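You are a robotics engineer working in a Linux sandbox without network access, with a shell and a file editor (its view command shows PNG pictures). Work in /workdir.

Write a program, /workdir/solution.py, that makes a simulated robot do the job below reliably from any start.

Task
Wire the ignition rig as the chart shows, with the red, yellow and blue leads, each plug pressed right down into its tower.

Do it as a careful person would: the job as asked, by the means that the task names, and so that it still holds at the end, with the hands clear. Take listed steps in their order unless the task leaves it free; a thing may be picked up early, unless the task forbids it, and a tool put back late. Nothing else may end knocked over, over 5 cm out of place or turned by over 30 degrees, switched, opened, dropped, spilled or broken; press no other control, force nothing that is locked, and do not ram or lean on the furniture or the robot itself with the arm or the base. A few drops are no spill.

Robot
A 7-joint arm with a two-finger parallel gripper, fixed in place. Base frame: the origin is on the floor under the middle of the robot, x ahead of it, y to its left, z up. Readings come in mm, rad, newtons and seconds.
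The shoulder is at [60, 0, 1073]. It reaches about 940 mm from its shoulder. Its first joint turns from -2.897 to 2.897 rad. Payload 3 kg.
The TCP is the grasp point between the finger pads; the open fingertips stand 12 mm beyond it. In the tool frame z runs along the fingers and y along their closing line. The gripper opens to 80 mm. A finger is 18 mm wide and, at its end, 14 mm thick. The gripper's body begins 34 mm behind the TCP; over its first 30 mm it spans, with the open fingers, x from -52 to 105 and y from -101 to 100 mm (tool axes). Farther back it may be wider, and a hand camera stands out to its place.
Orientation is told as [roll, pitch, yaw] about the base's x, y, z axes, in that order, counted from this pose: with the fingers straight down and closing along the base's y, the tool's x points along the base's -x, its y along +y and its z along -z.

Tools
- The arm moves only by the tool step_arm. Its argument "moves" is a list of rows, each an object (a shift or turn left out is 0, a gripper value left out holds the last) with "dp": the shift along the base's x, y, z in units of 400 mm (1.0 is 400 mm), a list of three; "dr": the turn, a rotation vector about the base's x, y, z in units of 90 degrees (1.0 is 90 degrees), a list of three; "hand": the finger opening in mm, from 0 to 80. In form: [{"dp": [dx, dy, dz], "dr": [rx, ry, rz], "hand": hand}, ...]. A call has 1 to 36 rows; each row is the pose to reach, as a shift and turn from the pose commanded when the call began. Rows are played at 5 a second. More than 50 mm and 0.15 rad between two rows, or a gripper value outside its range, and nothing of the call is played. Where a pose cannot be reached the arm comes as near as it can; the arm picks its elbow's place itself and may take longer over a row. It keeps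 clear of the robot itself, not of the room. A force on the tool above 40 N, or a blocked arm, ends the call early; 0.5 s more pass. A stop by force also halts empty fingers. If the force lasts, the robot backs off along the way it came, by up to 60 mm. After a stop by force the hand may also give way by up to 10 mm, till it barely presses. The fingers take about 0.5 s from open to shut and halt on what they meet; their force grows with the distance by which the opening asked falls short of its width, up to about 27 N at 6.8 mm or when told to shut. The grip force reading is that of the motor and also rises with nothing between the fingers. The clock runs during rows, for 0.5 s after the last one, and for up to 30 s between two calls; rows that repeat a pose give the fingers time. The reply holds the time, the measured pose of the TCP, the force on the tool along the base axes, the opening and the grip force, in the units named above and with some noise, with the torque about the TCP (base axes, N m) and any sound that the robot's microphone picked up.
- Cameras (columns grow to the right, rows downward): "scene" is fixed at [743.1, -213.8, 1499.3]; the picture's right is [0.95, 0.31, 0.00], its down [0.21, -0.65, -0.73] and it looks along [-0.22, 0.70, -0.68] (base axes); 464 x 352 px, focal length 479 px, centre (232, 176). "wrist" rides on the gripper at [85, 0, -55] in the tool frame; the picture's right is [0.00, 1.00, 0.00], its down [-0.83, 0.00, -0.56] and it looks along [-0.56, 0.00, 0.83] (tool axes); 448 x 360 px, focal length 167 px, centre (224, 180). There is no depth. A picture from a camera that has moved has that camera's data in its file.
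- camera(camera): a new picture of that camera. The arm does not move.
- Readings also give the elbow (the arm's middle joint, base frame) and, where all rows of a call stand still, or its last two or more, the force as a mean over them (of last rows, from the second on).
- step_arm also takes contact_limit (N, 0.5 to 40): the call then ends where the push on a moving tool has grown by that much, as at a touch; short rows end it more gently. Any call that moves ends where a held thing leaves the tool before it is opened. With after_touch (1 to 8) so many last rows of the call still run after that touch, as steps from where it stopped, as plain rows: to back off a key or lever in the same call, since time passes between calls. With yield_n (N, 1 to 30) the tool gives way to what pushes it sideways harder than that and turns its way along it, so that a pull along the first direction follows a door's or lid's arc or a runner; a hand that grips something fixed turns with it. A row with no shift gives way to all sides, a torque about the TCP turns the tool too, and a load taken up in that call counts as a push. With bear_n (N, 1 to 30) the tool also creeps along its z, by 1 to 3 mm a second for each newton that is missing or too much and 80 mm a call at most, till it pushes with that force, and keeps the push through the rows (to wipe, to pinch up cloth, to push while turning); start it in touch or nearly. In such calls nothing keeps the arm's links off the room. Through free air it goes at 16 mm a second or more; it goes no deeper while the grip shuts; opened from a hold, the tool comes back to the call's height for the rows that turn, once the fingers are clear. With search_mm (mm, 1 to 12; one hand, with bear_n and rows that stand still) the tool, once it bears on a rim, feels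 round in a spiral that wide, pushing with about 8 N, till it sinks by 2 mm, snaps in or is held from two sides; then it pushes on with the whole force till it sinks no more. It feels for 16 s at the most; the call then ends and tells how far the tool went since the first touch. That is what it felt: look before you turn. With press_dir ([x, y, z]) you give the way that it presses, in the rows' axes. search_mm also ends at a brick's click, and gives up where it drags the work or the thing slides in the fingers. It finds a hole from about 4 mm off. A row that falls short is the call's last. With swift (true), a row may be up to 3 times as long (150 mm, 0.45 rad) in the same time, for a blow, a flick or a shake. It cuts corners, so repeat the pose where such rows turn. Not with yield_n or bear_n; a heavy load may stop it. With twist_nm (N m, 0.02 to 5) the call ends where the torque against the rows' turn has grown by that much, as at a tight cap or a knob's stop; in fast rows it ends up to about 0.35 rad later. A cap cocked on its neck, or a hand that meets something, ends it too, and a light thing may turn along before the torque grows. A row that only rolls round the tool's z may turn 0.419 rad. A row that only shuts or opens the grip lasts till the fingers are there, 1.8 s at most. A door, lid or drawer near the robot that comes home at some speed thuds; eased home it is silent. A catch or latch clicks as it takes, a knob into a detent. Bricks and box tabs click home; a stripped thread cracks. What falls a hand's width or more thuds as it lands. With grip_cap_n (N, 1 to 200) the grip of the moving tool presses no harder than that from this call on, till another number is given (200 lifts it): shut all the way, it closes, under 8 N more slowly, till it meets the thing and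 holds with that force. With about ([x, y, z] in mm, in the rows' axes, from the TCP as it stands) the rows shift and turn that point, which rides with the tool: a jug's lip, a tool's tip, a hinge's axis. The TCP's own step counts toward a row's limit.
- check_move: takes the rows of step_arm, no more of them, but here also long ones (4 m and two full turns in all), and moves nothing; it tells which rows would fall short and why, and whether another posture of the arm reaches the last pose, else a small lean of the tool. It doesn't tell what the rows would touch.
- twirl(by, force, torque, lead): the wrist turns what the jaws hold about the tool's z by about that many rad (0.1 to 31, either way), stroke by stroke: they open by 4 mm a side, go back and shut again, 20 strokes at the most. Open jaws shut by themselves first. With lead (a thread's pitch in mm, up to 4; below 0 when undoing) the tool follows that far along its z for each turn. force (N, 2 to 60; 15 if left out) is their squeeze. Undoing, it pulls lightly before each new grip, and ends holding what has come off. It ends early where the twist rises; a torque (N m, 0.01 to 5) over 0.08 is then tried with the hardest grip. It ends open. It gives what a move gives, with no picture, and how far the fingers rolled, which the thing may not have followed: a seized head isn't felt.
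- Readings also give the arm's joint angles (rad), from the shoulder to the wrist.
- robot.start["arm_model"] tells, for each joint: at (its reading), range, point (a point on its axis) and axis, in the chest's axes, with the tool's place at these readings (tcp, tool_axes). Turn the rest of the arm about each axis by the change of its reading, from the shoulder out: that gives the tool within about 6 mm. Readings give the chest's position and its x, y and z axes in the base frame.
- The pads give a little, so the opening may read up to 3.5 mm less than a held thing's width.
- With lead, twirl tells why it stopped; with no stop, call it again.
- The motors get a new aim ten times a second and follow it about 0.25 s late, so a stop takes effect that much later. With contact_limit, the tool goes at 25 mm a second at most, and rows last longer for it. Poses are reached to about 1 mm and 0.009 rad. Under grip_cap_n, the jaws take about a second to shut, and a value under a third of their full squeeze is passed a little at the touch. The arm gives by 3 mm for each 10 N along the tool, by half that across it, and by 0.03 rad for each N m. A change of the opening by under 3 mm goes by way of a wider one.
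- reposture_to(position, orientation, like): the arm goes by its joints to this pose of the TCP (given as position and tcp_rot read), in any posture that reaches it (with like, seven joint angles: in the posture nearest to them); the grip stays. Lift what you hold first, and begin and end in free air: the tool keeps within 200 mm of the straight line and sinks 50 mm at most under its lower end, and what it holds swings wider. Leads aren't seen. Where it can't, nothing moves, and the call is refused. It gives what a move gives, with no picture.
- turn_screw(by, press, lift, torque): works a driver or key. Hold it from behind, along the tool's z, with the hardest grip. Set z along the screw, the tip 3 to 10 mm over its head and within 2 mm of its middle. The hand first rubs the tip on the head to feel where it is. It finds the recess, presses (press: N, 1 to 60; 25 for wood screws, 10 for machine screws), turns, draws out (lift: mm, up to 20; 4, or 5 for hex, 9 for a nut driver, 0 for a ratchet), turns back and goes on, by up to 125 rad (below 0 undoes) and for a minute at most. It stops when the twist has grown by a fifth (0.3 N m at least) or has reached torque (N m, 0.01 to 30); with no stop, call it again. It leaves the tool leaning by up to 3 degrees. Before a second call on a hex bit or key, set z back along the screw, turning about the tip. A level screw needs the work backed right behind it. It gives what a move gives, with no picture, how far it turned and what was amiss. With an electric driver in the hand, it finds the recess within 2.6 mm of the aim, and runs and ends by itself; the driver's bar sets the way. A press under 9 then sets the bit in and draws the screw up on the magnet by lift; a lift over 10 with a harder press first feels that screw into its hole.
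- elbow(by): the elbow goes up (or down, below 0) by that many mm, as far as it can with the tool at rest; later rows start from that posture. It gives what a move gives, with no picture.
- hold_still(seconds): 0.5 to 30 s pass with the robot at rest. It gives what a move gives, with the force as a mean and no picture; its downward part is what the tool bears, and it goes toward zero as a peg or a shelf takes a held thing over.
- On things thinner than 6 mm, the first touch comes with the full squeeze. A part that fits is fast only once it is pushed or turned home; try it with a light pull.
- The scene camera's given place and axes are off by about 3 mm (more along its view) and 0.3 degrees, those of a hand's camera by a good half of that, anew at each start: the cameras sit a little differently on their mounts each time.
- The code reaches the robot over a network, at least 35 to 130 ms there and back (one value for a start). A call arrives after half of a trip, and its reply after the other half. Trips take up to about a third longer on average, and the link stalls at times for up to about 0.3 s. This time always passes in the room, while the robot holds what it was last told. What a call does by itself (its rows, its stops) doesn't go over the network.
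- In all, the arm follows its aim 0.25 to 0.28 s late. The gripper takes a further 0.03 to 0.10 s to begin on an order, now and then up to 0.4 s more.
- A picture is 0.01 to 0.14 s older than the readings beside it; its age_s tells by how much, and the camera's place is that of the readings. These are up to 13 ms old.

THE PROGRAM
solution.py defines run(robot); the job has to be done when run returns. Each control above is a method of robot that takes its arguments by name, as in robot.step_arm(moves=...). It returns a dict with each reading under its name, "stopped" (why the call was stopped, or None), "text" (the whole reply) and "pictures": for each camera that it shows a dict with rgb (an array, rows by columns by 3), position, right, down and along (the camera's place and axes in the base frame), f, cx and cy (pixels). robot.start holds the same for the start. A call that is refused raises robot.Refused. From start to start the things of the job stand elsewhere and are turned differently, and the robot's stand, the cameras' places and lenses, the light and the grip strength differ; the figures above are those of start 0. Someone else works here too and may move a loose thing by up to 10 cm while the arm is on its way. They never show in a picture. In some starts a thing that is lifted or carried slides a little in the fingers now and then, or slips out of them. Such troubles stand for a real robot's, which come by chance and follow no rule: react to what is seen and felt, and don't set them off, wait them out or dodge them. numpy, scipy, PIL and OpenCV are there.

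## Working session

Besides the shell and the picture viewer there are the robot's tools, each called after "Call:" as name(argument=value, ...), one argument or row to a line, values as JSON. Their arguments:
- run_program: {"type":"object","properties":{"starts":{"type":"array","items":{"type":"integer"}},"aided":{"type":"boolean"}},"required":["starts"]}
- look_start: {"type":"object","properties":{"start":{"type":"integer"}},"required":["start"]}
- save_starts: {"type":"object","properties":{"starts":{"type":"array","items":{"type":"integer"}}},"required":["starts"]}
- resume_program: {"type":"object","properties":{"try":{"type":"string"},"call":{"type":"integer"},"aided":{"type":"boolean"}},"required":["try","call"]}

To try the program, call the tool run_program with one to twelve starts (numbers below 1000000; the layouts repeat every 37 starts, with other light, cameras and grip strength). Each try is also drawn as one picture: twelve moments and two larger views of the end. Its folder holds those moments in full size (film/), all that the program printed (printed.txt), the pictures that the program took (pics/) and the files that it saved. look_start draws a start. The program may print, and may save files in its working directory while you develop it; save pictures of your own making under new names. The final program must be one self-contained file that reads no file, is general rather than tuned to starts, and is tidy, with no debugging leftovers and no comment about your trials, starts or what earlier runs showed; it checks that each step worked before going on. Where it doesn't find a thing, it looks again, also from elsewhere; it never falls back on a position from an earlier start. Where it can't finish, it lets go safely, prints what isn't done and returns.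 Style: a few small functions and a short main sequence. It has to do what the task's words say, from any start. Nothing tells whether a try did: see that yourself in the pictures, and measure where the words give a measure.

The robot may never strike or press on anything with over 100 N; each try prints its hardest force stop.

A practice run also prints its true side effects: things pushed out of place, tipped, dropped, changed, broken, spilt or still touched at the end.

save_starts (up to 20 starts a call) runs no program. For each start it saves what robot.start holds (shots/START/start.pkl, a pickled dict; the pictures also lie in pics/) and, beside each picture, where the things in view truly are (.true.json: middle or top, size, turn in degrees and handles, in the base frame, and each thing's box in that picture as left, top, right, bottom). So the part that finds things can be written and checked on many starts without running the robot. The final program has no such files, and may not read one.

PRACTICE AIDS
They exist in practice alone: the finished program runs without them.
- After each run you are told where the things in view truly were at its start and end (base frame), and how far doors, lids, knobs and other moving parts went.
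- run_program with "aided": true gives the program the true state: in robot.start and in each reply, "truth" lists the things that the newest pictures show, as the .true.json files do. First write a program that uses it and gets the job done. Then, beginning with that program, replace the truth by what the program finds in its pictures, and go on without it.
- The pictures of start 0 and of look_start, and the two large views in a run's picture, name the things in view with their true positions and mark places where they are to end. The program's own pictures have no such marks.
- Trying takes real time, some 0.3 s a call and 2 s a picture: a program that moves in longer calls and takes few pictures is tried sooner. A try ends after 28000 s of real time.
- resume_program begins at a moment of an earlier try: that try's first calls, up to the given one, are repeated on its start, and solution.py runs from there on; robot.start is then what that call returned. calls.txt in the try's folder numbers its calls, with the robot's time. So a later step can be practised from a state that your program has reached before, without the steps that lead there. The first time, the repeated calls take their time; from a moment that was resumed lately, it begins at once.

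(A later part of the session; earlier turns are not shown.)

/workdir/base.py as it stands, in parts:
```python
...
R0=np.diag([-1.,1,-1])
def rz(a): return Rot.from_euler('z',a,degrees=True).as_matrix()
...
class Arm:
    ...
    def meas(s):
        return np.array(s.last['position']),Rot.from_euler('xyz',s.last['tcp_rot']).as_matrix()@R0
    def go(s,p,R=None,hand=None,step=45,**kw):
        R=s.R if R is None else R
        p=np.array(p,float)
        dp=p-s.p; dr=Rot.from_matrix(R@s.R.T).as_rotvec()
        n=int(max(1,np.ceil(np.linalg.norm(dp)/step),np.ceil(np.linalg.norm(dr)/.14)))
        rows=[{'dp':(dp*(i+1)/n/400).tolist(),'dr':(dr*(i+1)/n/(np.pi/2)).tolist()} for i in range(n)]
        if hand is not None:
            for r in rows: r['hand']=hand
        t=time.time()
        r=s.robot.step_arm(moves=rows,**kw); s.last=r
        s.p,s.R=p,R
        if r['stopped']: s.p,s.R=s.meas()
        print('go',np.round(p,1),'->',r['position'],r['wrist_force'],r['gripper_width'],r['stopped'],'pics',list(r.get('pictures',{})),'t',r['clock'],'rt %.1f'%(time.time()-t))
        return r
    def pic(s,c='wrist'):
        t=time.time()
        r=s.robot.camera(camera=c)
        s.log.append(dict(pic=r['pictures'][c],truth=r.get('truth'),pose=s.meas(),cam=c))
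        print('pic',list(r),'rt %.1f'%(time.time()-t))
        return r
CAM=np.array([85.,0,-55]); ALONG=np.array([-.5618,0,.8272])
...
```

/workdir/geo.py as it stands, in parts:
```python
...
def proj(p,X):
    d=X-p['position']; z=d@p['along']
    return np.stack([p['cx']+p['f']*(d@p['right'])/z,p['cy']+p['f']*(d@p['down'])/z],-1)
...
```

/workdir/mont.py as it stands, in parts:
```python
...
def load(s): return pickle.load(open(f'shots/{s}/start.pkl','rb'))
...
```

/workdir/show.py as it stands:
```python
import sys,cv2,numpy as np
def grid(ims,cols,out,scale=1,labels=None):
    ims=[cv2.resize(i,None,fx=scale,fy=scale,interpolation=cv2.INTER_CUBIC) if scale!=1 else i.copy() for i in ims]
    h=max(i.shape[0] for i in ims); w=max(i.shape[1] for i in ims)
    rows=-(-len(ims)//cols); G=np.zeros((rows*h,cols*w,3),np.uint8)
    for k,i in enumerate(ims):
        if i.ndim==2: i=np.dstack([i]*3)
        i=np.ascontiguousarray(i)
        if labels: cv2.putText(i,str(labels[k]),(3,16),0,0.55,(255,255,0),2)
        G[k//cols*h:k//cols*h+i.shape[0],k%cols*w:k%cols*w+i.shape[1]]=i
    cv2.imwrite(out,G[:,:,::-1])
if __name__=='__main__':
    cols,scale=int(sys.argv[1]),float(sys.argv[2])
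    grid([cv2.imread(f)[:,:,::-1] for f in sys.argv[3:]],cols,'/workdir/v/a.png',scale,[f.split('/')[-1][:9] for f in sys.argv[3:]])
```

View /workdir/v/a.png

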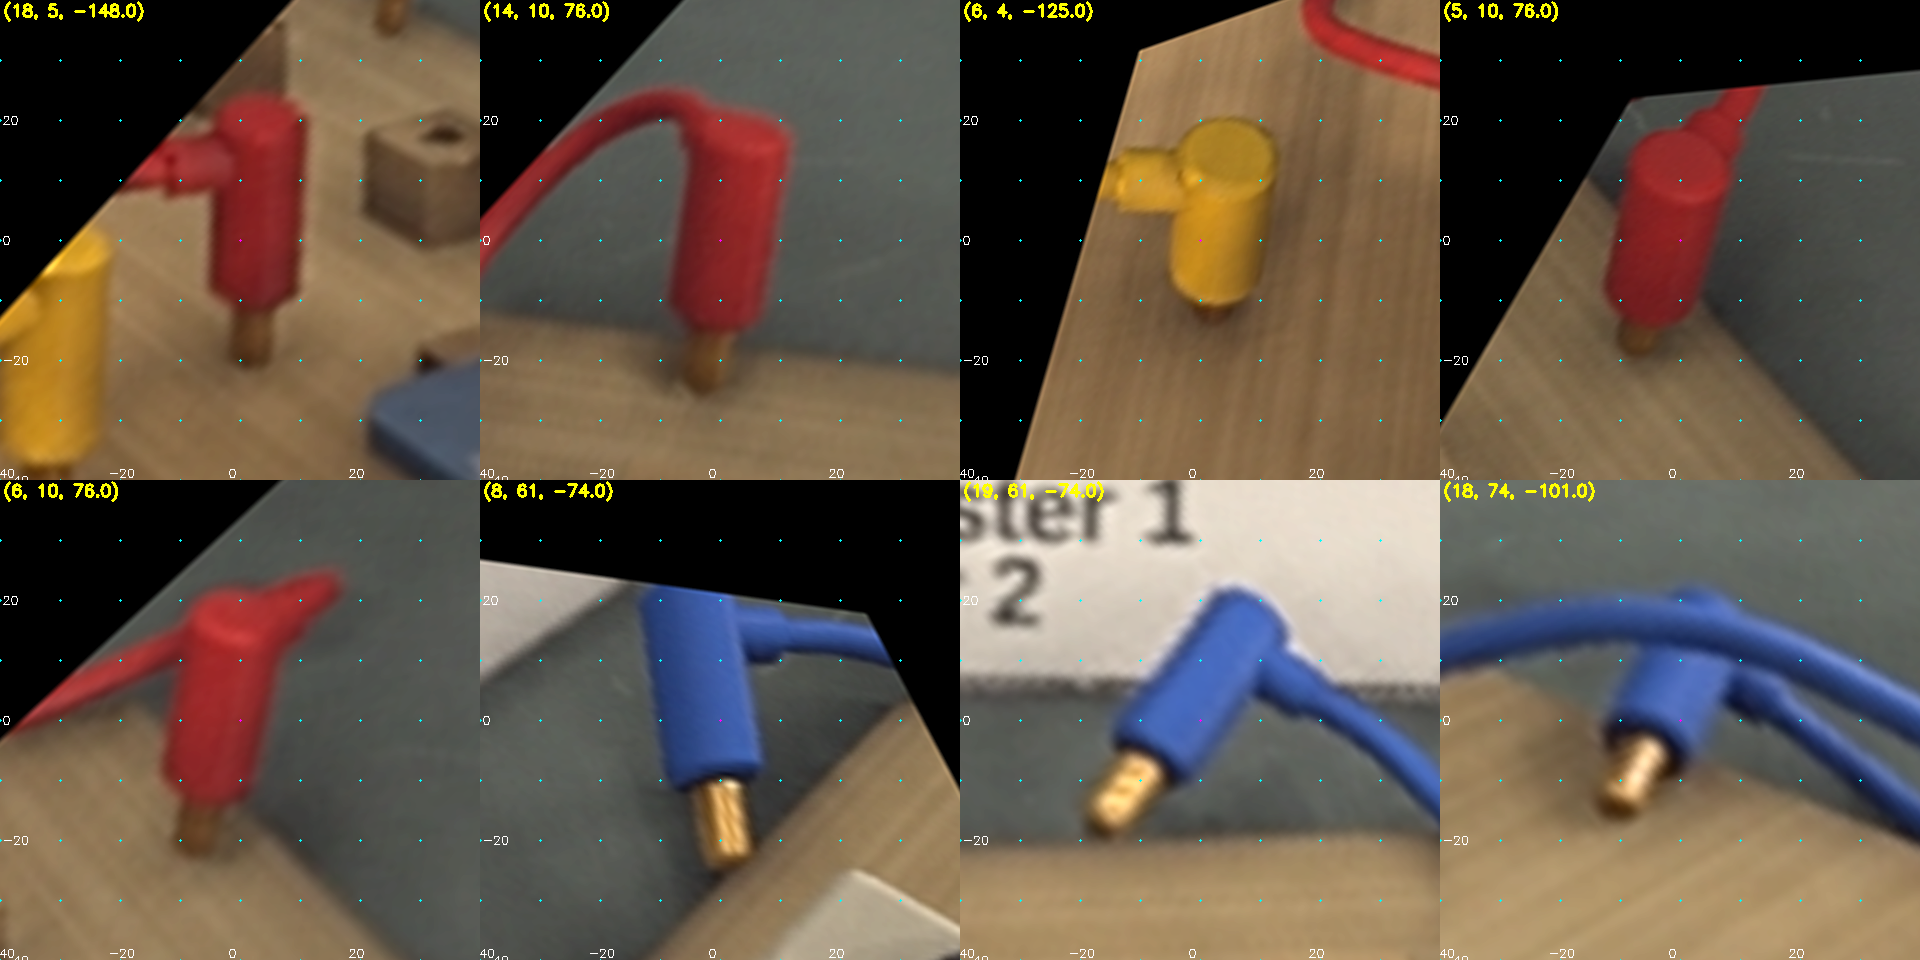

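```bash
cd /workdir; python3 - <<'E'
s=open('base.py').read()
s=s.replace("""        print('go',np.round(p,1),'->',r['position'],r['wrist_force'],r['gripper_width'],r['stopped'],'pics',list(r.get('pictures',{})),'t',r['clock'],'rt %.1f'%(time.time()-t))""",
"""        print(np.round(p,1),np.round(np.array(r['position'])-p,1),'F',r['wrist_force'],'M',r['moment'],'w',r['gripper_width'],r['grasp_force'],r['stopped'] or '',[l for l in r['text'].split('\\n') if 'sound' in l or 'hear' in l or 'micro' in l] or '')""")
s=s.replace("""        print('pic',list(r),'rt %.1f'%(time.time()-t))\n""","")
s+='''
def fix(a,p,R=None,**kw):
    a.go(p,R,**kw); R=a.R
    a.p,a.R=a.meas()+(); 
    a.go(p,R)
def plugs(r,name): return [(t['centre'],t['yaw'],t['tilt']) for t in r['truth'] if t['name']==name+' plug']
'''
open('base.py','w').write(s)
E
cat base.py > solution.py; cat >> solution.py <<'E'
def run(robot):
    a=Arm(robot)
    C=np.array([585,397,854.]); u=rz(-45)[:,0]; v=rz(-45)[:,1]
    P=np.array([395,429,778.])-4.5*rz(-125)[:,0]+[0,0,12]
    fix(a,P+[0,0,80],rz(55)@R0,hand=36); a.pic()
    a.go(P); a.pic()
    a.go(P,hand=0); a.pic()
    a.go(P+[0,0,130]); a.pic()
    T=C-47*u-1.5*v+[0,0,36]
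    fix(a,T+[0,0,20],rz(45)@R0); a.pic(); print(plugs(a.pic('scene'),'yellow'),T)
    fix(a,T+[0,0,4]); a.pic()
    for k in range(1,13):
        r=a.go(T+[0,0,4-2*k])
        if r['stopped']: break
    print(r['text'])
    a.pic(); print(plugs(a.pic('scene'),'yellow'))
    a.go(a.p,hand=30)
    a.go(a.p+[0,0,80]); a.pic();print(plugs(a.pic('scene'),'yellow'))
    pickle.dump(a.log,open('log.pkl','wb'))
E
```

```text
(no output)
```

Call:
run_program(
  starts=[3],
  aided=true,
)

```text
start 3: the program ran to its end; ended at 24 s after 34 calls; force stops 0; side effects: none; picture: runs/006_start3/film.png
truly, at the start (base frame, mm): red lead middle [360.0, 597.0, 768.0]; red plug middle [418.0, 663.0, 778.0], turned 76.0 degrees; red plug middle [413.0, 486.0, 778.0], turned -148.0 degrees; yellow lead middle [459.0, 328.0, 769.0]; yellow plug middle [395.0, 429.0, 778.0], turned -125.0 degrees; yellow plug middle [573.0, 239.0, 776.0], turned 90.0 degrees; blue lead middle [784.0, 167.0, 776.0]; blue plug middle [794.0, 322.0, 766.0], turned -74.0 degrees; blue plug middle [825.0, 135.0, 761.0], turned -101.0 degrees; ignition rig middle [585.0, 397.0, 804.0], turned -45.0 degrees; ignition board middle [532.0, 344.0, 756.0], turned -45.0 degrees
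truly, at the end (base frame, mm): red lead middle [360.0, 597.0, 768.0]; red plug middle [418.0, 663.0, 778.0], turned 76.0 degrees; red plug middle [413.0, 485.0, 778.0], turned -148.0 degrees; yellow lead middle [555.0, 307.0, 816.0]; yellow plug middle [549.0, 427.0, 868.0], turned -134.0 degrees; yellow plug middle [550.0, 198.0, 763.0], turned 22.0 degrees; blue lead middle [784.0, 167.0, 776.0]; blue plug middle [794.0, 322.0, 766.0], turned -74.0 degrees; blue plug middle [825.0, 135.0, 762.0], turned -101.0 degrees; ignition rig middle [585.0, 397.0, 804.0], turned -45.0 degrees; ignition board middle [532.0, 344.0, 756.0], turned -45.0 degrees; wiring chart middle [815.0, 537.0, 873.0], turned -51.0 degrees
 790. ] [ 0.7  0.  -2.6] F [-0.8, -0.2, 0.3] M [0.01, 0.02, -0.04] w 15.4 27.9  
[397.6 432.7 920. ] [ 1.1 -1.  -3.3] F [0.0, -1.0, -1.8] M [0.04, -0.01, -0.02] w 15.4 28.1  
[550.7 429.2 910. ] [-0.  -0.2 -3. ] F [-0.8, 0.1, -0.2] M [0.0, -0.01, 0.0] w 15.4 28.2  
[550.7 429.2 910. ] [-0.2  0.8  1. ] F [0.4, -0.1, -0.4] M [0.0, 0.01, 0.02] w 15.4 28.1  
[([547.0, 426.0, 902.0], -135.0, 3), ([547.0, 214.0, 763.0], 23.0, 74)] [550.70532111 429.17335854 890.        ]
[550.7 429.2 894. ] [-0.4  0.4  1.2] F [-0.8, -0.4, 0.5] M [0.04, 0.03, 0.01] w 15.4 27.8  
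[550.7 429.2 894. ] [-0.6 -0.6  0.3] F [0.3, 0.7, 0.7] M [0.0, 0.01, 0.01] w 15.4 28.0  
[550.7 429.2 892. ] [-0.9  0.6  1. ] F [-0.2, -0.3, 0.3] M [-0.03, 0.01, -0.01] w 15.4 27.9  
[550.7 429.2 890. ] [0.3 0.9 0.6] F [-0.4, -0.3, -0.2] M [0.01, 0.03, -0.05] w 15.3 28.6  
[550.7 429.2 888. ] [-0.4  0.7  0.7] F [0.4, 0.6, 0.4] M [0.04, 0.02, -0.02] w 15.3 28.0  
[550.7 429.2 886. ] [-0.4  0.5  1.1] F [-0.4, 0.8, 1.8] M [-0.01, -0.01, -0.03] w 15.3 28.2  
[550.7 429.2 884. ] [-0.5  0.4  3.1] F [1.1, 0.1, 2.4] M [0.0, -0.04, -0.02] w 15.3 28.0  
[550.7 429.2 882. ] [-0.4  0.5  5.1] F [-1.9, -1.0, 7.8] M [0.01, 0.04, 0.0] w 15.3 27.9  
[550.7 429.2 880. ] [-0.2  0.8  7. ] F [-2.0, -1.6, 12.2] M [-0.14, 0.18, -0.04] w 15.3 28.0  
[550.7 429.2 878. ] [1.5 1.7 3.8] F [5.0, 3.8, 3.7] M [0.08, -0.14, 0.0] w 15.3 28.1  
[550.7 429.2 876. ] [1.5 1.7 4. ] F [2.9, 3.0, 4.4] M [0.16, -0.1, 0.02] w 15.3 28.4  
[550.7 429.2 874. ] [1.3 1.6 5.2] F [3.5, 2.3, 5.5] M [0.15, -0.1, -0.01] w 15.3 27.7  
[550.7 429.2 872. ] [1.4 1.5 6.3] F [3.7, 3.6, 7.0] M [0.11, -0.08, 0.01] w 15.3 28.0  
[550.7 429.2 870. ] [1.4 1.4 7.8] F [1.2, 4.0, 10.0] M [0.15, 0.01, -0.03] w 15.3 27.5  
clock: 21.1
position: [552.1, 430.6, 877.8]
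tcp_rot: [-0.003, -0.014, 0.793]
wrist_force: [1.2, 4.0, 10.0]
moment: [0.15, 0.01, -0.03]
gripper_width: 15.3
grasp_force: 27.5
joint angles: [0.766, 0.55, -0.051, 1.815, 0.035, 0.764, -0.094]
elbow: [236.1, 158.9, 1299.0]
joints allow a turn about the tool's z of: [2.618, -4.014]
chest position: [-0.0, -0.3, 1073.0]
chest axes: [[1.0, 0.0, 0.0001], [0.0, 1.0, 0.0001], [-0.0001, -0.0001, 1.0]]
[([549.0, 427.0, 868.0], -134.0, 1), ([550.0, 198.0, 763.0], 22.0, 73)]
[550.7 429.2 870. ] [1.3 1.4 7.9] F [-0.6, -0.1, 0.3] M [-0.02, 0.0, 0.02] w 30.4 0.1  
[550.7 429.2 950. ] [-1.3 -1.2  2.4] F [0.6, -0.2, -0.4] M [0.0, 0.0, 0.01] w 30.4 0.2  
[([549.0, 427.0, 868.0], -134.0, 1), ([550.0, 198.0, 763.0], 22.0, 73)]
```

```bash
cd /workdir; head -12 runs/006*/printed.txt; cd runs/006*/pics; python3 /workdir/show.py 4 1.05 $(ls *.png | tail -n +3)
```

```text
[397.6 432.7 870. ] [ 0.9 -0.1  1. ] F [0.5, 0.1, 0.1] M [-0.04, -0.01, 0.01] w 36.2 0.2  
[397.6 432.7 870. ] [-0.7  0.3 -1.2] F [0.6, 1.0, -0.2] M [0.0, 0.03, 0.0] w 36.2 0.0  
[397.6 432.7 790. ] [ 0.9  0.3 -2.6] F [0.0, -0.5, -0.3] M [-0.03, -0.03, 0.01] w 36.2 0.1  
[397.6 432.7 790. ] [ 0.7  0.  -2.6] F [-0.8, -0.2, 0.3] M [0.01, 0.02, -0.04] w 15.4 27.9  
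[397.6 432.7 920. ] [ 1.1 -1.  -3.3] F [0.0, -1.0, -1.8] M [0.04, -0.01, -0.02] w 15.4 28.1  
[550.7 429.2 910. ] [-0.  -0.2 -3. ] F [-0.8, 0.1, -0.2] M [0.0, -0.01, 0.0] w 15.4 28.2  
[550.7 429.2 910. ] [-0.2  0.8  1. ] F [0.4, -0.1, -0.4] M [0.0, 0.01, 0.02] w 15.4 28.1  
[([547.0, 426.0, 902.0], -135.0, 3), ([547.0, 214.0, 763.0], 23.0, 74)] [550.70532111 429.17335854 890.        ]
[550.7 429.2 894. ] [-0.4  0.4  1.2] F [-0.8, -0.4, 0.5] M [0.04, 0.03, 0.01] w 15.4 27.8  
[550.7 429.2 894. ] [-0.6 -0.6  0.3] F [0.3, 0.7, 0.7] M [0.0, 0.01, 0.01] w 15.4 28.0  
[550.7 429.2 892. ] [-0.9  0.6  1. ] F [-0.2, -0.3, 0.3] M [-0.03, 0.01, -0.01] w 15.4 27.9  
[550.7 429.2 890. ] [0.3 0.9 0.6] F [-0.4, -0.3, -0.2] M [0.01, 0.03, -0.05] w 15.3 28.6  
```

View /workdir/v/a.png

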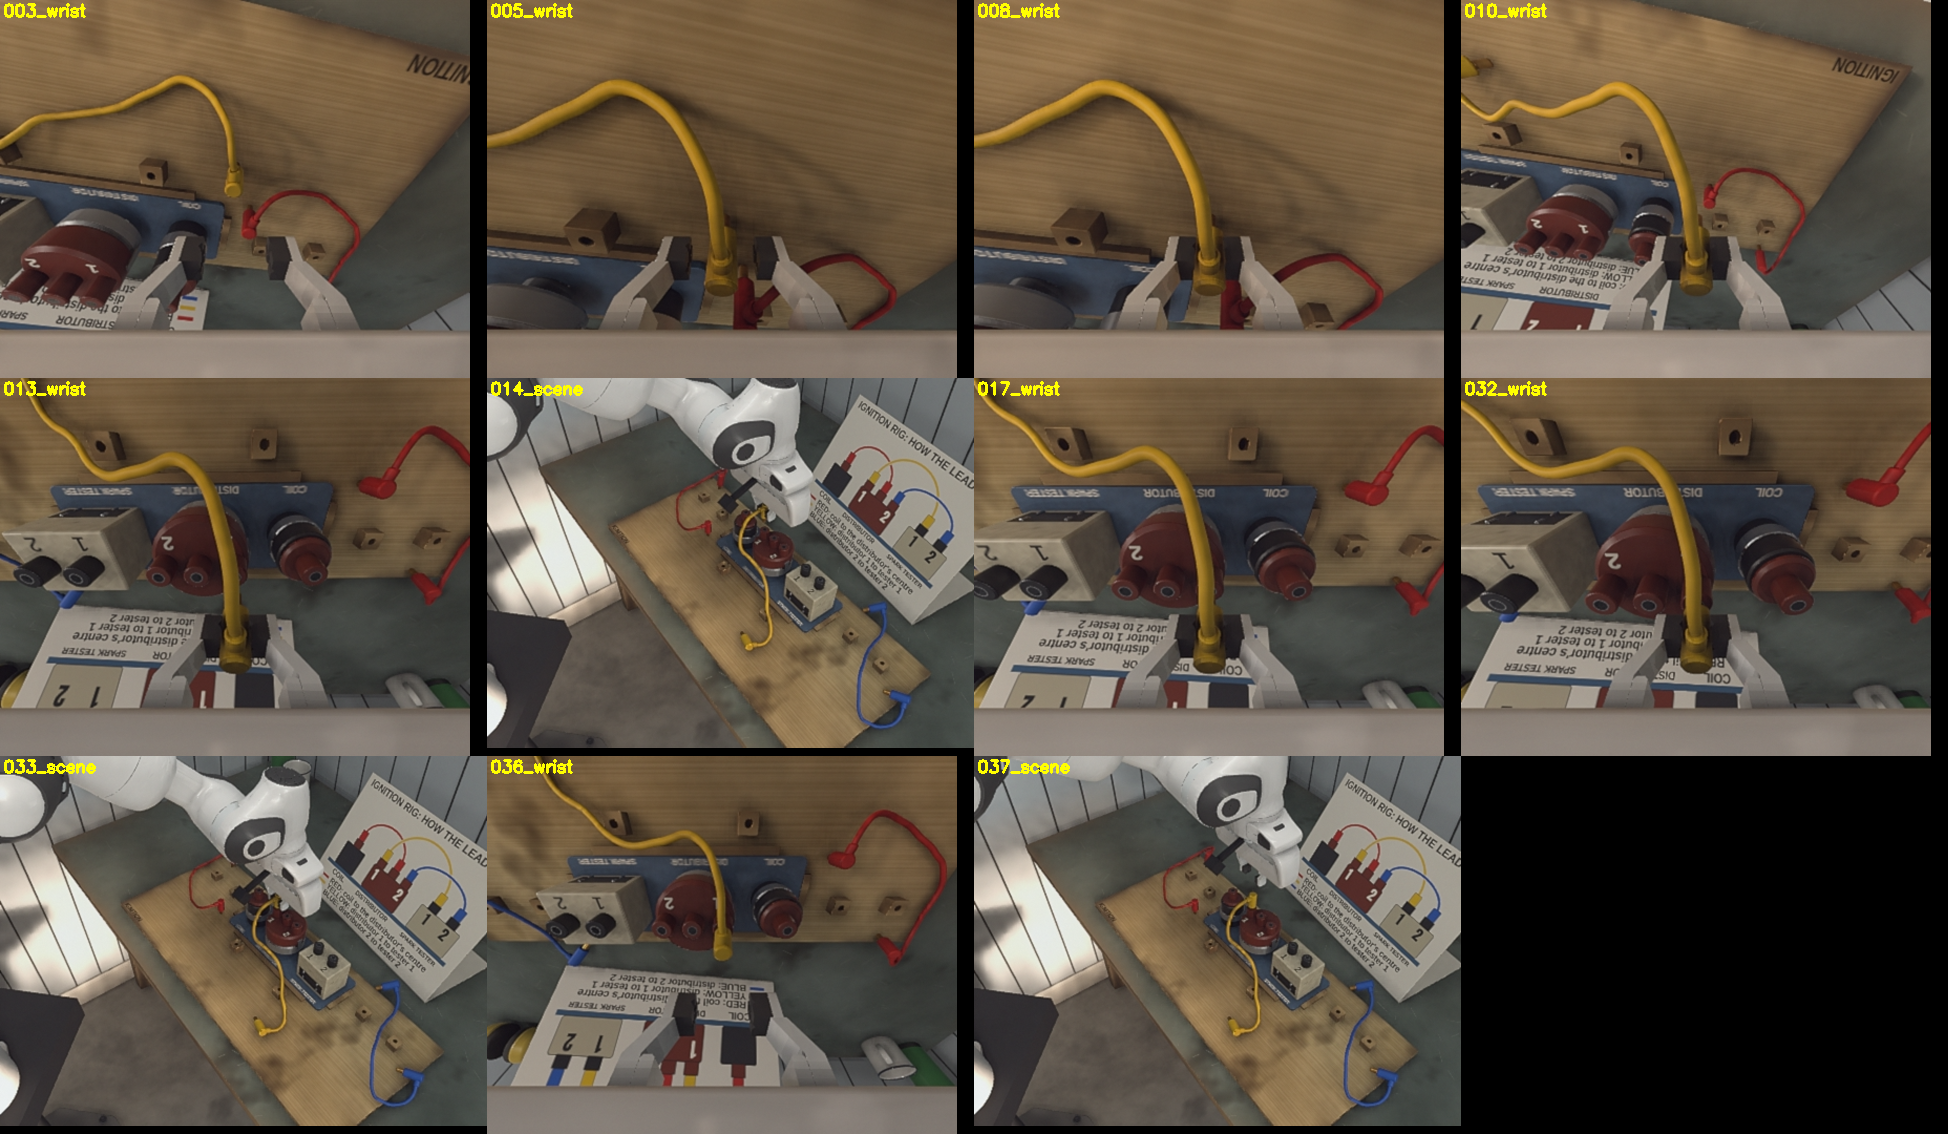

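```bash
cd /workdir; tail -9 runs/006*/calls.txt; cat base.py > solution.py; cat >> solution.py <<'E'
def run(robot):
    a=Arm(robot)
    T=np.array([552,430.6,870.]); a.p=np.array([550.7,429.2,870]); a.R=rz(45)@R0
    for k in range(1,14):
        r=a.go(T+[0,0,-1.5*k]); 
        if len(r['text'].split('\n'))>12: print(r['text'])
        if r['stopped']: break
    print(plugs(a.pic('scene'),'yellow'))
    for k in range(10):
        r=a.go(a.p+[0,0,3]); 
    print(plugs(a.pic('scene'),'yellow'))
    pickle.dump(a.log,open('log.pkl','wb'))
E
```

```text
26 19.5 s step_arm
27 20.3 s step_arm
28 21.1 s step_arm
29 21.3 s camera
30 21.4 s camera
31 23.1 s step_arm
32 24.1 s step_arm
33 24.3 s camera
34 24.4 s camera
```

Call:
resume_program(
  try="runs/006_start3",
  call=28,
  aided=true,
)

```text
start 3: the program ran to its end; ended at 41 s after 25 calls; force stops 1, the hardest at 41 N; side effects: ign yellow a is still touched; picture: runs/007_start3/film.png
truly, at the start (base frame, mm): red lead middle [360.0, 597.0, 768.0]; red plug middle [418.0, 663.0, 778.0], turned 76.0 degrees; red plug middle [413.0, 486.0, 778.0], turned -148.0 degrees; yellow lead middle [459.0, 328.0, 769.0]; yellow plug middle [395.0, 429.0, 778.0], turned -125.0 degrees; yellow plug middle [573.0, 239.0, 776.0], turned 90.0 degrees; blue lead middle [784.0, 167.0, 776.0]; blue plug middle [794.0, 322.0, 766.0], turned -74.0 degrees; blue plug middle [825.0, 135.0, 761.0], turned -101.0 degrees; ignition rig middle [585.0, 397.0, 804.0], turned -45.0 degrees; ignition board middle [532.0, 344.0, 756.0], turned -45.0 degrees
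truly, at the end (base frame, mm): red lead middle [360.0, 597.0, 768.0]; red plug middle [418.0, 663.0, 778.0], turned 76.0 degrees; red plug middle [413.0, 485.0, 778.0], turned -148.0 degrees; yellow lead middle [548.0, 309.0, 829.0]; yellow plug middle [549.0, 428.0, 893.0], turned -134.0 degrees; yellow plug middle [551.0, 195.0, 762.0], turned 38.0 degrees; blue lead middle [784.0, 167.0, 776.0]; blue plug middle [794.0, 322.0, 766.0], turned -74.0 degrees; blue plug middle [825.0, 135.0, 762.0], turned -101.0 degrees; ignition rig middle [585.0, 398.0, 804.0], turned -45.0 degrees; ignition board middle [532.0, 344.0, 756.0], turned -45.0 degrees; wiring chart middle [815.0, 537.0, 873.0], turned -51.0 degrees
5] [ 0.   0.  13.9] F [-5.2, -5.2, 24.7] M [-0.07, 0.1, 0.0] w 15.3 27.6  
[552.  430.6 858. ] [ 0.1  0.1 15.4] F [-6.3, -4.7, 24.4] M [-0.02, 0.05, -0.02] w 15.3 28.2  
[552.  430.6 856.5] [ 0.1  0.1 16.9] F [-7.5, -6.6, 29.7] M [-0.07, 0.12, -0.03] w 15.3 28.2  
[552.  430.6 855. ] [ 0.2  0.2 18.3] F [-9.0, -8.7, 33.2] M [-0.08, 0.12, -0.06] w 15.3 27.9  
[552.  430.6 853.5] [ 0.3  0.3 19.8] F [-8.0, -7.4, 34.3] M [-0.05, 0.1, 0.01] w 15.3 27.9  
[552.  430.6 852. ] [ 0.6  0.8 21.3] F [-8.5, -9.1, 35.7] M [-0.07, 0.13, 0.0] w 15.3 28.0  
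[552.  430.6 850.5] [ 0.9  1.  22.8] F [-2.7, -2.3, 3.2] M [-0.04, 0.05, 0.02] w 15.3 28.7 stopped in row 1: the force on the tool passed its limit at 41 N (the readings are from after the stop); the commanded pose is now the measured one 
clock: 32.2
position: [552.9, 431.6, 873.3]
tcp_rot: [-0.002, -0.015, 0.792]
wrist_force: [-2.7, -2.3, 3.2]
moment: [-0.04, 0.05, 0.02]
gripper_width: 15.3
grasp_force: 28.7
joint angles: [0.761, 0.56, -0.045, 1.813, 0.033, 0.752, -0.094]
elbow: [235.3, 162.0, 1298.5]
joints allow a turn about the tool's z of: [2.618, -4.014]
chest position: [-0.1, 0.0, 1073.0]
chest axes: [[1.0, 0.0, 0.0002], [0.0, 1.0, 0.0002], [-0.0002, -0.0002, 1.0]]
stops so far: 1, the hardest at 41 N
stopped in row 1: the force on the tool passed its limit at 41 N (the readings are from after the stop); the commanded pose is now the measured one
[([549.0, 428.0, 864.0], -134.0, 3), ([550.0, 194.0, 762.0], 20.0, 78)]
[552.9 431.6 876.3] [ 0.  0. -3.] F [-1.0, -0.2, -3.2] M [0.08, -0.01, -0.06] w 15.3 28.0  
[552.9 431.6 879.3] [ 0.1  0.  -5.8] F [-1.8, 0.9, -12.0] M [0.08, -0.03, -0.02] w 15.3 27.9  
[552.9 431.6 882.3] [ 0.1 -0.1 -5.7] F [-3.2, 0.2, -11.2] M [0.04, 0.02, -0.03] w 15.3 28.1  
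[552.9 431.6 885.3] [1.2 0.4 0.6] F [0.6, -0.6, 2.9] M [-0.03, 0.01, 0.04] w 15.3 27.8  ['heard: pop']
[552.9 431.6 888.3] [-0.2  0.3 -1.9] F [-1.2, -0.3, 0.6] M [0.03, -0.03, -0.01] w 15.3 27.8  
[552.9 431.6 891.3] [-0.4  0.2 -1.4] F [-1.0, -0.2, -0.5] M [-0.02, -0.02, 0.01] w 15.3 27.9  
[552.9 431.6 894.3] [-0.3  0.2 -1.7] F [-0.2, -0.2, -0.1] M [0.02, 0.03, -0.03] w 15.3 28.2  
[552.9 431.6 897.3] [ 0.8  0.5 -1.1] F [0.6, 0.1, 0.6] M [-0.04, 0.01, -0.01] w 15.3 28.3  
[552.9 431.6 900.3] [ 0.6  0.4 -1.4] F [0.6, -0.8, -0.4] M [0.02, 0.01, 0.01] w 15.3 27.9  
[552.9 431.6 903.3] [-0.5  0.2 -1.6] F [-0.2, -0.8, 0.0] M [0.01, 0.02, 0.01] w 15.3 28.4  
[([549.0, 428.0, 893.0], -134.0, 3), ([551.0, 195.0, 762.0], 38.0, 84)]
```

```bash
cd /workdir; head -30 runs/007*/printed.txt
```

```text
[552.  430.6 868.5] [0.2 0.2 6.5] F [0.3, 1.1, 8.7] M [0.01, 0.04, -0.01] w 15.3 28.2  
[552.  430.6 867. ] [0.  0.  6.8] F [0.0, 1.4, 8.1] M [0.12, -0.05, -0.02] w 15.3 27.9  ['heard: snap']
clock: 22.8
position: [552.0, 430.6, 873.8]
tcp_rot: [-0.003, -0.009, 0.793]
wrist_force: [0.0, 1.4, 8.1]
moment: [0.12, -0.05, -0.02]
gripper_width: 15.3
grasp_force: 27.9
joint angles: [0.764, 0.559, -0.051, 1.812, 0.035, 0.764, -0.094]
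elbow: [232.9, 160.0, 1296.6]
joints allow a turn about the tool's z of: [2.618, -4.014]
chest position: [-0.0, -0.3, 1073.0]
chest axes: [[1.0, 0.0, 0.0001], [0.0, 1.0, 0.0001], [-0.0001, -0.0001, 1.0]]
heard: snap
[552.  430.6 865.5] [0. 0. 8.] F [-2.2, -1.1, 11.3] M [0.0, 0.02, -0.02] w 15.3 27.9  
[552.  430.6 864. ] [0.  0.  9.5] F [-2.6, -2.5, 17.3] M [-0.03, 0.02, -0.03] w 15.3 27.8  
[552.  430.6 862.5] [ 0.  0. 11.] F [-3.3, -3.1, 17.1] M [0.06, 0.0, 0.0] w 15.3 27.5  
[552.  430.6 861. ] [ 0.   0.  12.5] F [-5.7, -4.8, 22.5] M [-0.05, 0.03, -0.01] w 15.3 28.4  
[552.  430.6 859.5] [ 0.   0.  13.9] F [-5.2, -5.2, 24.7] M [-0.07, 0.1, 0.0] w 15.3 27.6  
[552.  430.6 858. ] [ 0.1  0.1 15.4] F [-6.3, -4.7, 24.4] M [-0.02, 0.05, -0.02] w 15.3 28.2  
[552.  430.6 856.5] [ 0.1  0.1 16.9] F [-7.5, -6.6, 29.7] M [-0.07, 0.12, -0.03] w 15.3 28.2  
[552.  430.6 855. ] [ 0.2  0.2 18.3] F [-9.0, -8.7, 33.2] M [-0.08, 0.12, -0.06] w 15.3 27.9  
[552.  430.6 853.5] [ 0.3  0.3 19.8] F [-8.0, -7.4, 34.3] M [-0.05, 0.1, 0.01] w 15.3 27.9  
[552.  430.6 852. ] [ 0.6  0.8 21.3] F [-8.5, -9.1, 35.7] M [-0.07, 0.13, 0.0] w 15.3 28.0  
[552.  430.6 850.5] [ 0.9  1.  22.8] F [-2.7, -2.3, 3.2] M [-0.04, 0.05, 0.02] w 15.3 28.7 stopped in row 1: the force on the tool passed its limit at 41 N (the readings are from after the stop); the commanded pose is now the measured one 
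clock: 32.2
position: [552.9, 431.6, 873.3]
tcp_rot: [-0.002, -0.015, 0.792]
wrist_force: [-2.7, -2.3, 3.2]
```

```bash
cd /workdir; cat > ba.py <<'E'
from geo import *
from scipy.optimize import least_squares
from scipy.ndimage import map_coordinates
L=pickle.load(open('runs/005_start3/log.pkl','rb'))
O=np.array([585,397,854.]);U=rz(-45)[:,0];V=rz(-45)[:,1]
us=[-112,-47,-16,15,82,122]
ang=np.linspace(0,2*np.pi,32,endpoint=False); circ=np.stack([np.cos(ang),np.sin(ang),0*ang],1)
def samp(p,g,X):
    q=proj(p,X)-.5; return map_coordinates(g,[q[...,1],q[...,0]],order=1)
obs=[]
for i,l in enumerate(L[:14]):
    p=l['pic']; g=np.log(p['rgb'][...,1:].mean(-1)+8.)
    for k,u in enumerate(us):
        C=O+u*U-1.5*V; q=proj(p,C)
        if not(15<q[0]<433 and 15<q[1]<215): continue
        d=np.stack(np.meshgrid(np.arange(-4,4,.2),np.arange(-4,4,.2),[0.]),-1).reshape(-1,3)
        f=lambda r:samp(p,g,C+d[:,None]+r*circ)
        s=np.minimum(f(5)-f(3.2),.5).mean(1)+np.minimum(f(5)-f(6.8),.5).mean(1)
        j=s.argmax()
        if s[j]>.25: obs.append((i,k,proj(p,C+d[j]),s[j]))
print(len(obs),np.round([o[3] for o in obs],2))
def cam(p,x):
    A=np.stack([p['right'],p['down'],p['along']],1); B=A@Rot.from_rotvec(x[3:6]).as_matrix()
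    return dict(p,position=p['position']+A@x[:3],right=B[:,0],down=B[:,1],along=B[:,2],f=p['f']*(1+x[6]))
for free in (0,3,6,7):
    def res(x):
        c=np.zeros(7); c[:free]=x[18:]
        return np.concatenate([proj(cam(L[i]['pic'],c),x[3*k:3*k+3])-q for i,k,q,s in obs])
    r=least_squares(res,np.r_[np.concatenate([O+u*U for u in us]),np.zeros(free)],loss='soft_l1',f_scale=.3)
    T=r.x[:18].reshape(6,3)-O
    print(free,'rms',r.fun.std().round(3),'cam',r.x[18:].round(4),'\n',np.stack([T@U,T@V,T[:,2]]).round(2))
E
python3 ba.py
```

```text
56 [0.53 0.48 0.33 0.43 0.62 0.63 0.68 0.66 0.65 0.75 0.67 0.73 0.8  0.78
 0.72 0.69 0.92 0.84 0.91 0.88 0.63 0.71 0.72 0.71 0.76 0.72 0.68 0.78
 0.61 0.78 0.8  0.76 0.66 0.92 0.77 0.96 0.85 0.59 0.89 0.76 0.65 0.72
 0.65 0.78 0.79 0.62 0.7  0.82 0.71 0.94 0.98 0.98 0.84 0.71 0.95 0.81]
0 rms 0.308 cam [] 
 [[-1.1267e+02 -4.7670e+01 -1.6610e+01  1.4340e+01  8.1430e+01  1.2136e+02]
 [-1.5500e+00 -1.4500e+00 -1.1800e+00 -9.7000e-01 -5.6000e-01 -1.4000e-01]
 [-1.3000e-01  1.5000e-01  1.0000e-01  9.0000e-02 -2.0000e-01 -2.9000e-01]]
3 rms 0.174 cam [-0.3325  0.7066 -0.8778] 
 [[-112.38  -47.37  -16.34   14.58   81.65  121.63]
 [  -1.31   -1.08   -0.83   -0.6    -0.19    0.14]
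 [   0.84    1.16    1.01    0.97    0.86    0.78]]
6 rms 0.163 cam [-2.360e-02  8.996e-01 -8.514e-01  1.100e-03 -2.100e-03  1.000e-04] 
 [[-1.1235e+02 -4.7310e+01 -1.6280e+01  1.4640e+01  8.1660e+01  1.2163e+02]
 [-1.2300e+00 -1.0100e+00 -7.8000e-01 -6.0000e-01 -2.6000e-01  7.0000e-02]
 [ 7.3000e-01  1.0200e+00  9.8000e-01  1.0300e+00  1.1400e+00  9.8000e-01]]
7 rms 0.162 cam [-1.4300e-02  8.6730e-01 -1.1513e+00  8.0000e-04 -2.2000e-03  1.0000e-04
  2.3000e-03] 
 [[-1.1234e+02 -4.7300e+01 -1.6280e+01  1.4650e+01  8.1670e+01  1.2161e+02]
 [-1.2200e+00 -9.9000e-01 -7.6000e-01 -5.8000e-01 -2.5000e-01  9.0000e-02]
 [ 7.1000e-01  9.9000e-01  9.7000e-01  1.0200e+00  1.1200e+00  9.6000e-01]]
```

```bash
cd /workdir; python3 - <<'E'
from geo import *
L=pickle.load(open('runs/005_start3/log.pkl','rb'))
U=rz(-44.7)[:,0];V=rz(-44.7)[:,1];O=np.array([585,397,854.5])-.3*U-.7*V;Z=np.array([0,0,1.])
def W(x): return O+np.asarray(x,float)@np.stack([U,V,Z])
def cyl(u,v,r,z): a=np.linspace(0,2*np.pi,40); return np.stack([u+r*np.cos(a),v+r*np.sin(a),z+0*a],1)
def rect(u0,u1,v0,v1,z): return np.array([[u0,v0,z],[u1,v0,z],[u1,v1,z],[u0,v1,z],[u0,v0,z]])
cur=[cyl(-112,0,22,-22),cyl(-112,0,22,-94),cyl(-16,0,42,-22),cyl(-16,0,42,-60),cyl(-16,0,42,-94),rect(62,142,-32,32,-20),rect(62,142,-32,32,-94),rect(-155,155,-55,55,-94),rect(-360,360,-230,80,-100)]
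for u,v in((-205,0),(-275,0),(205,0),(275,0),(-65,-95),(75,-95)): cur.append(rect(u-11,u+11,v-11,v+11,-82))
ims=[]
for i,(x0,y0,w,h) in((1,(0,70,448,160)),(18,(100,110,348,200))):
    p=L[i]['pic']; s=1900/w; im=cv2.resize(np.clip(p['rgb']*1.4,0,255).astype(np.uint8)[y0:y0+h,x0:x0+w],None,fx=s,fy=s,interpolation=cv2.INTER_CUBIC)
    for c in cur: cv2.polylines(im,[(((proj(p,W(c))-[x0,y0])*s-.5)*16).astype(np.int32)],False,(0,255,255),1,cv2.LINE_AA,4)
    ims.append(im[:,:1899])
cv2.imwrite('v/a.png',np.vstack(ims)[:,:,::-1])
E
```

```text
(no output)
```

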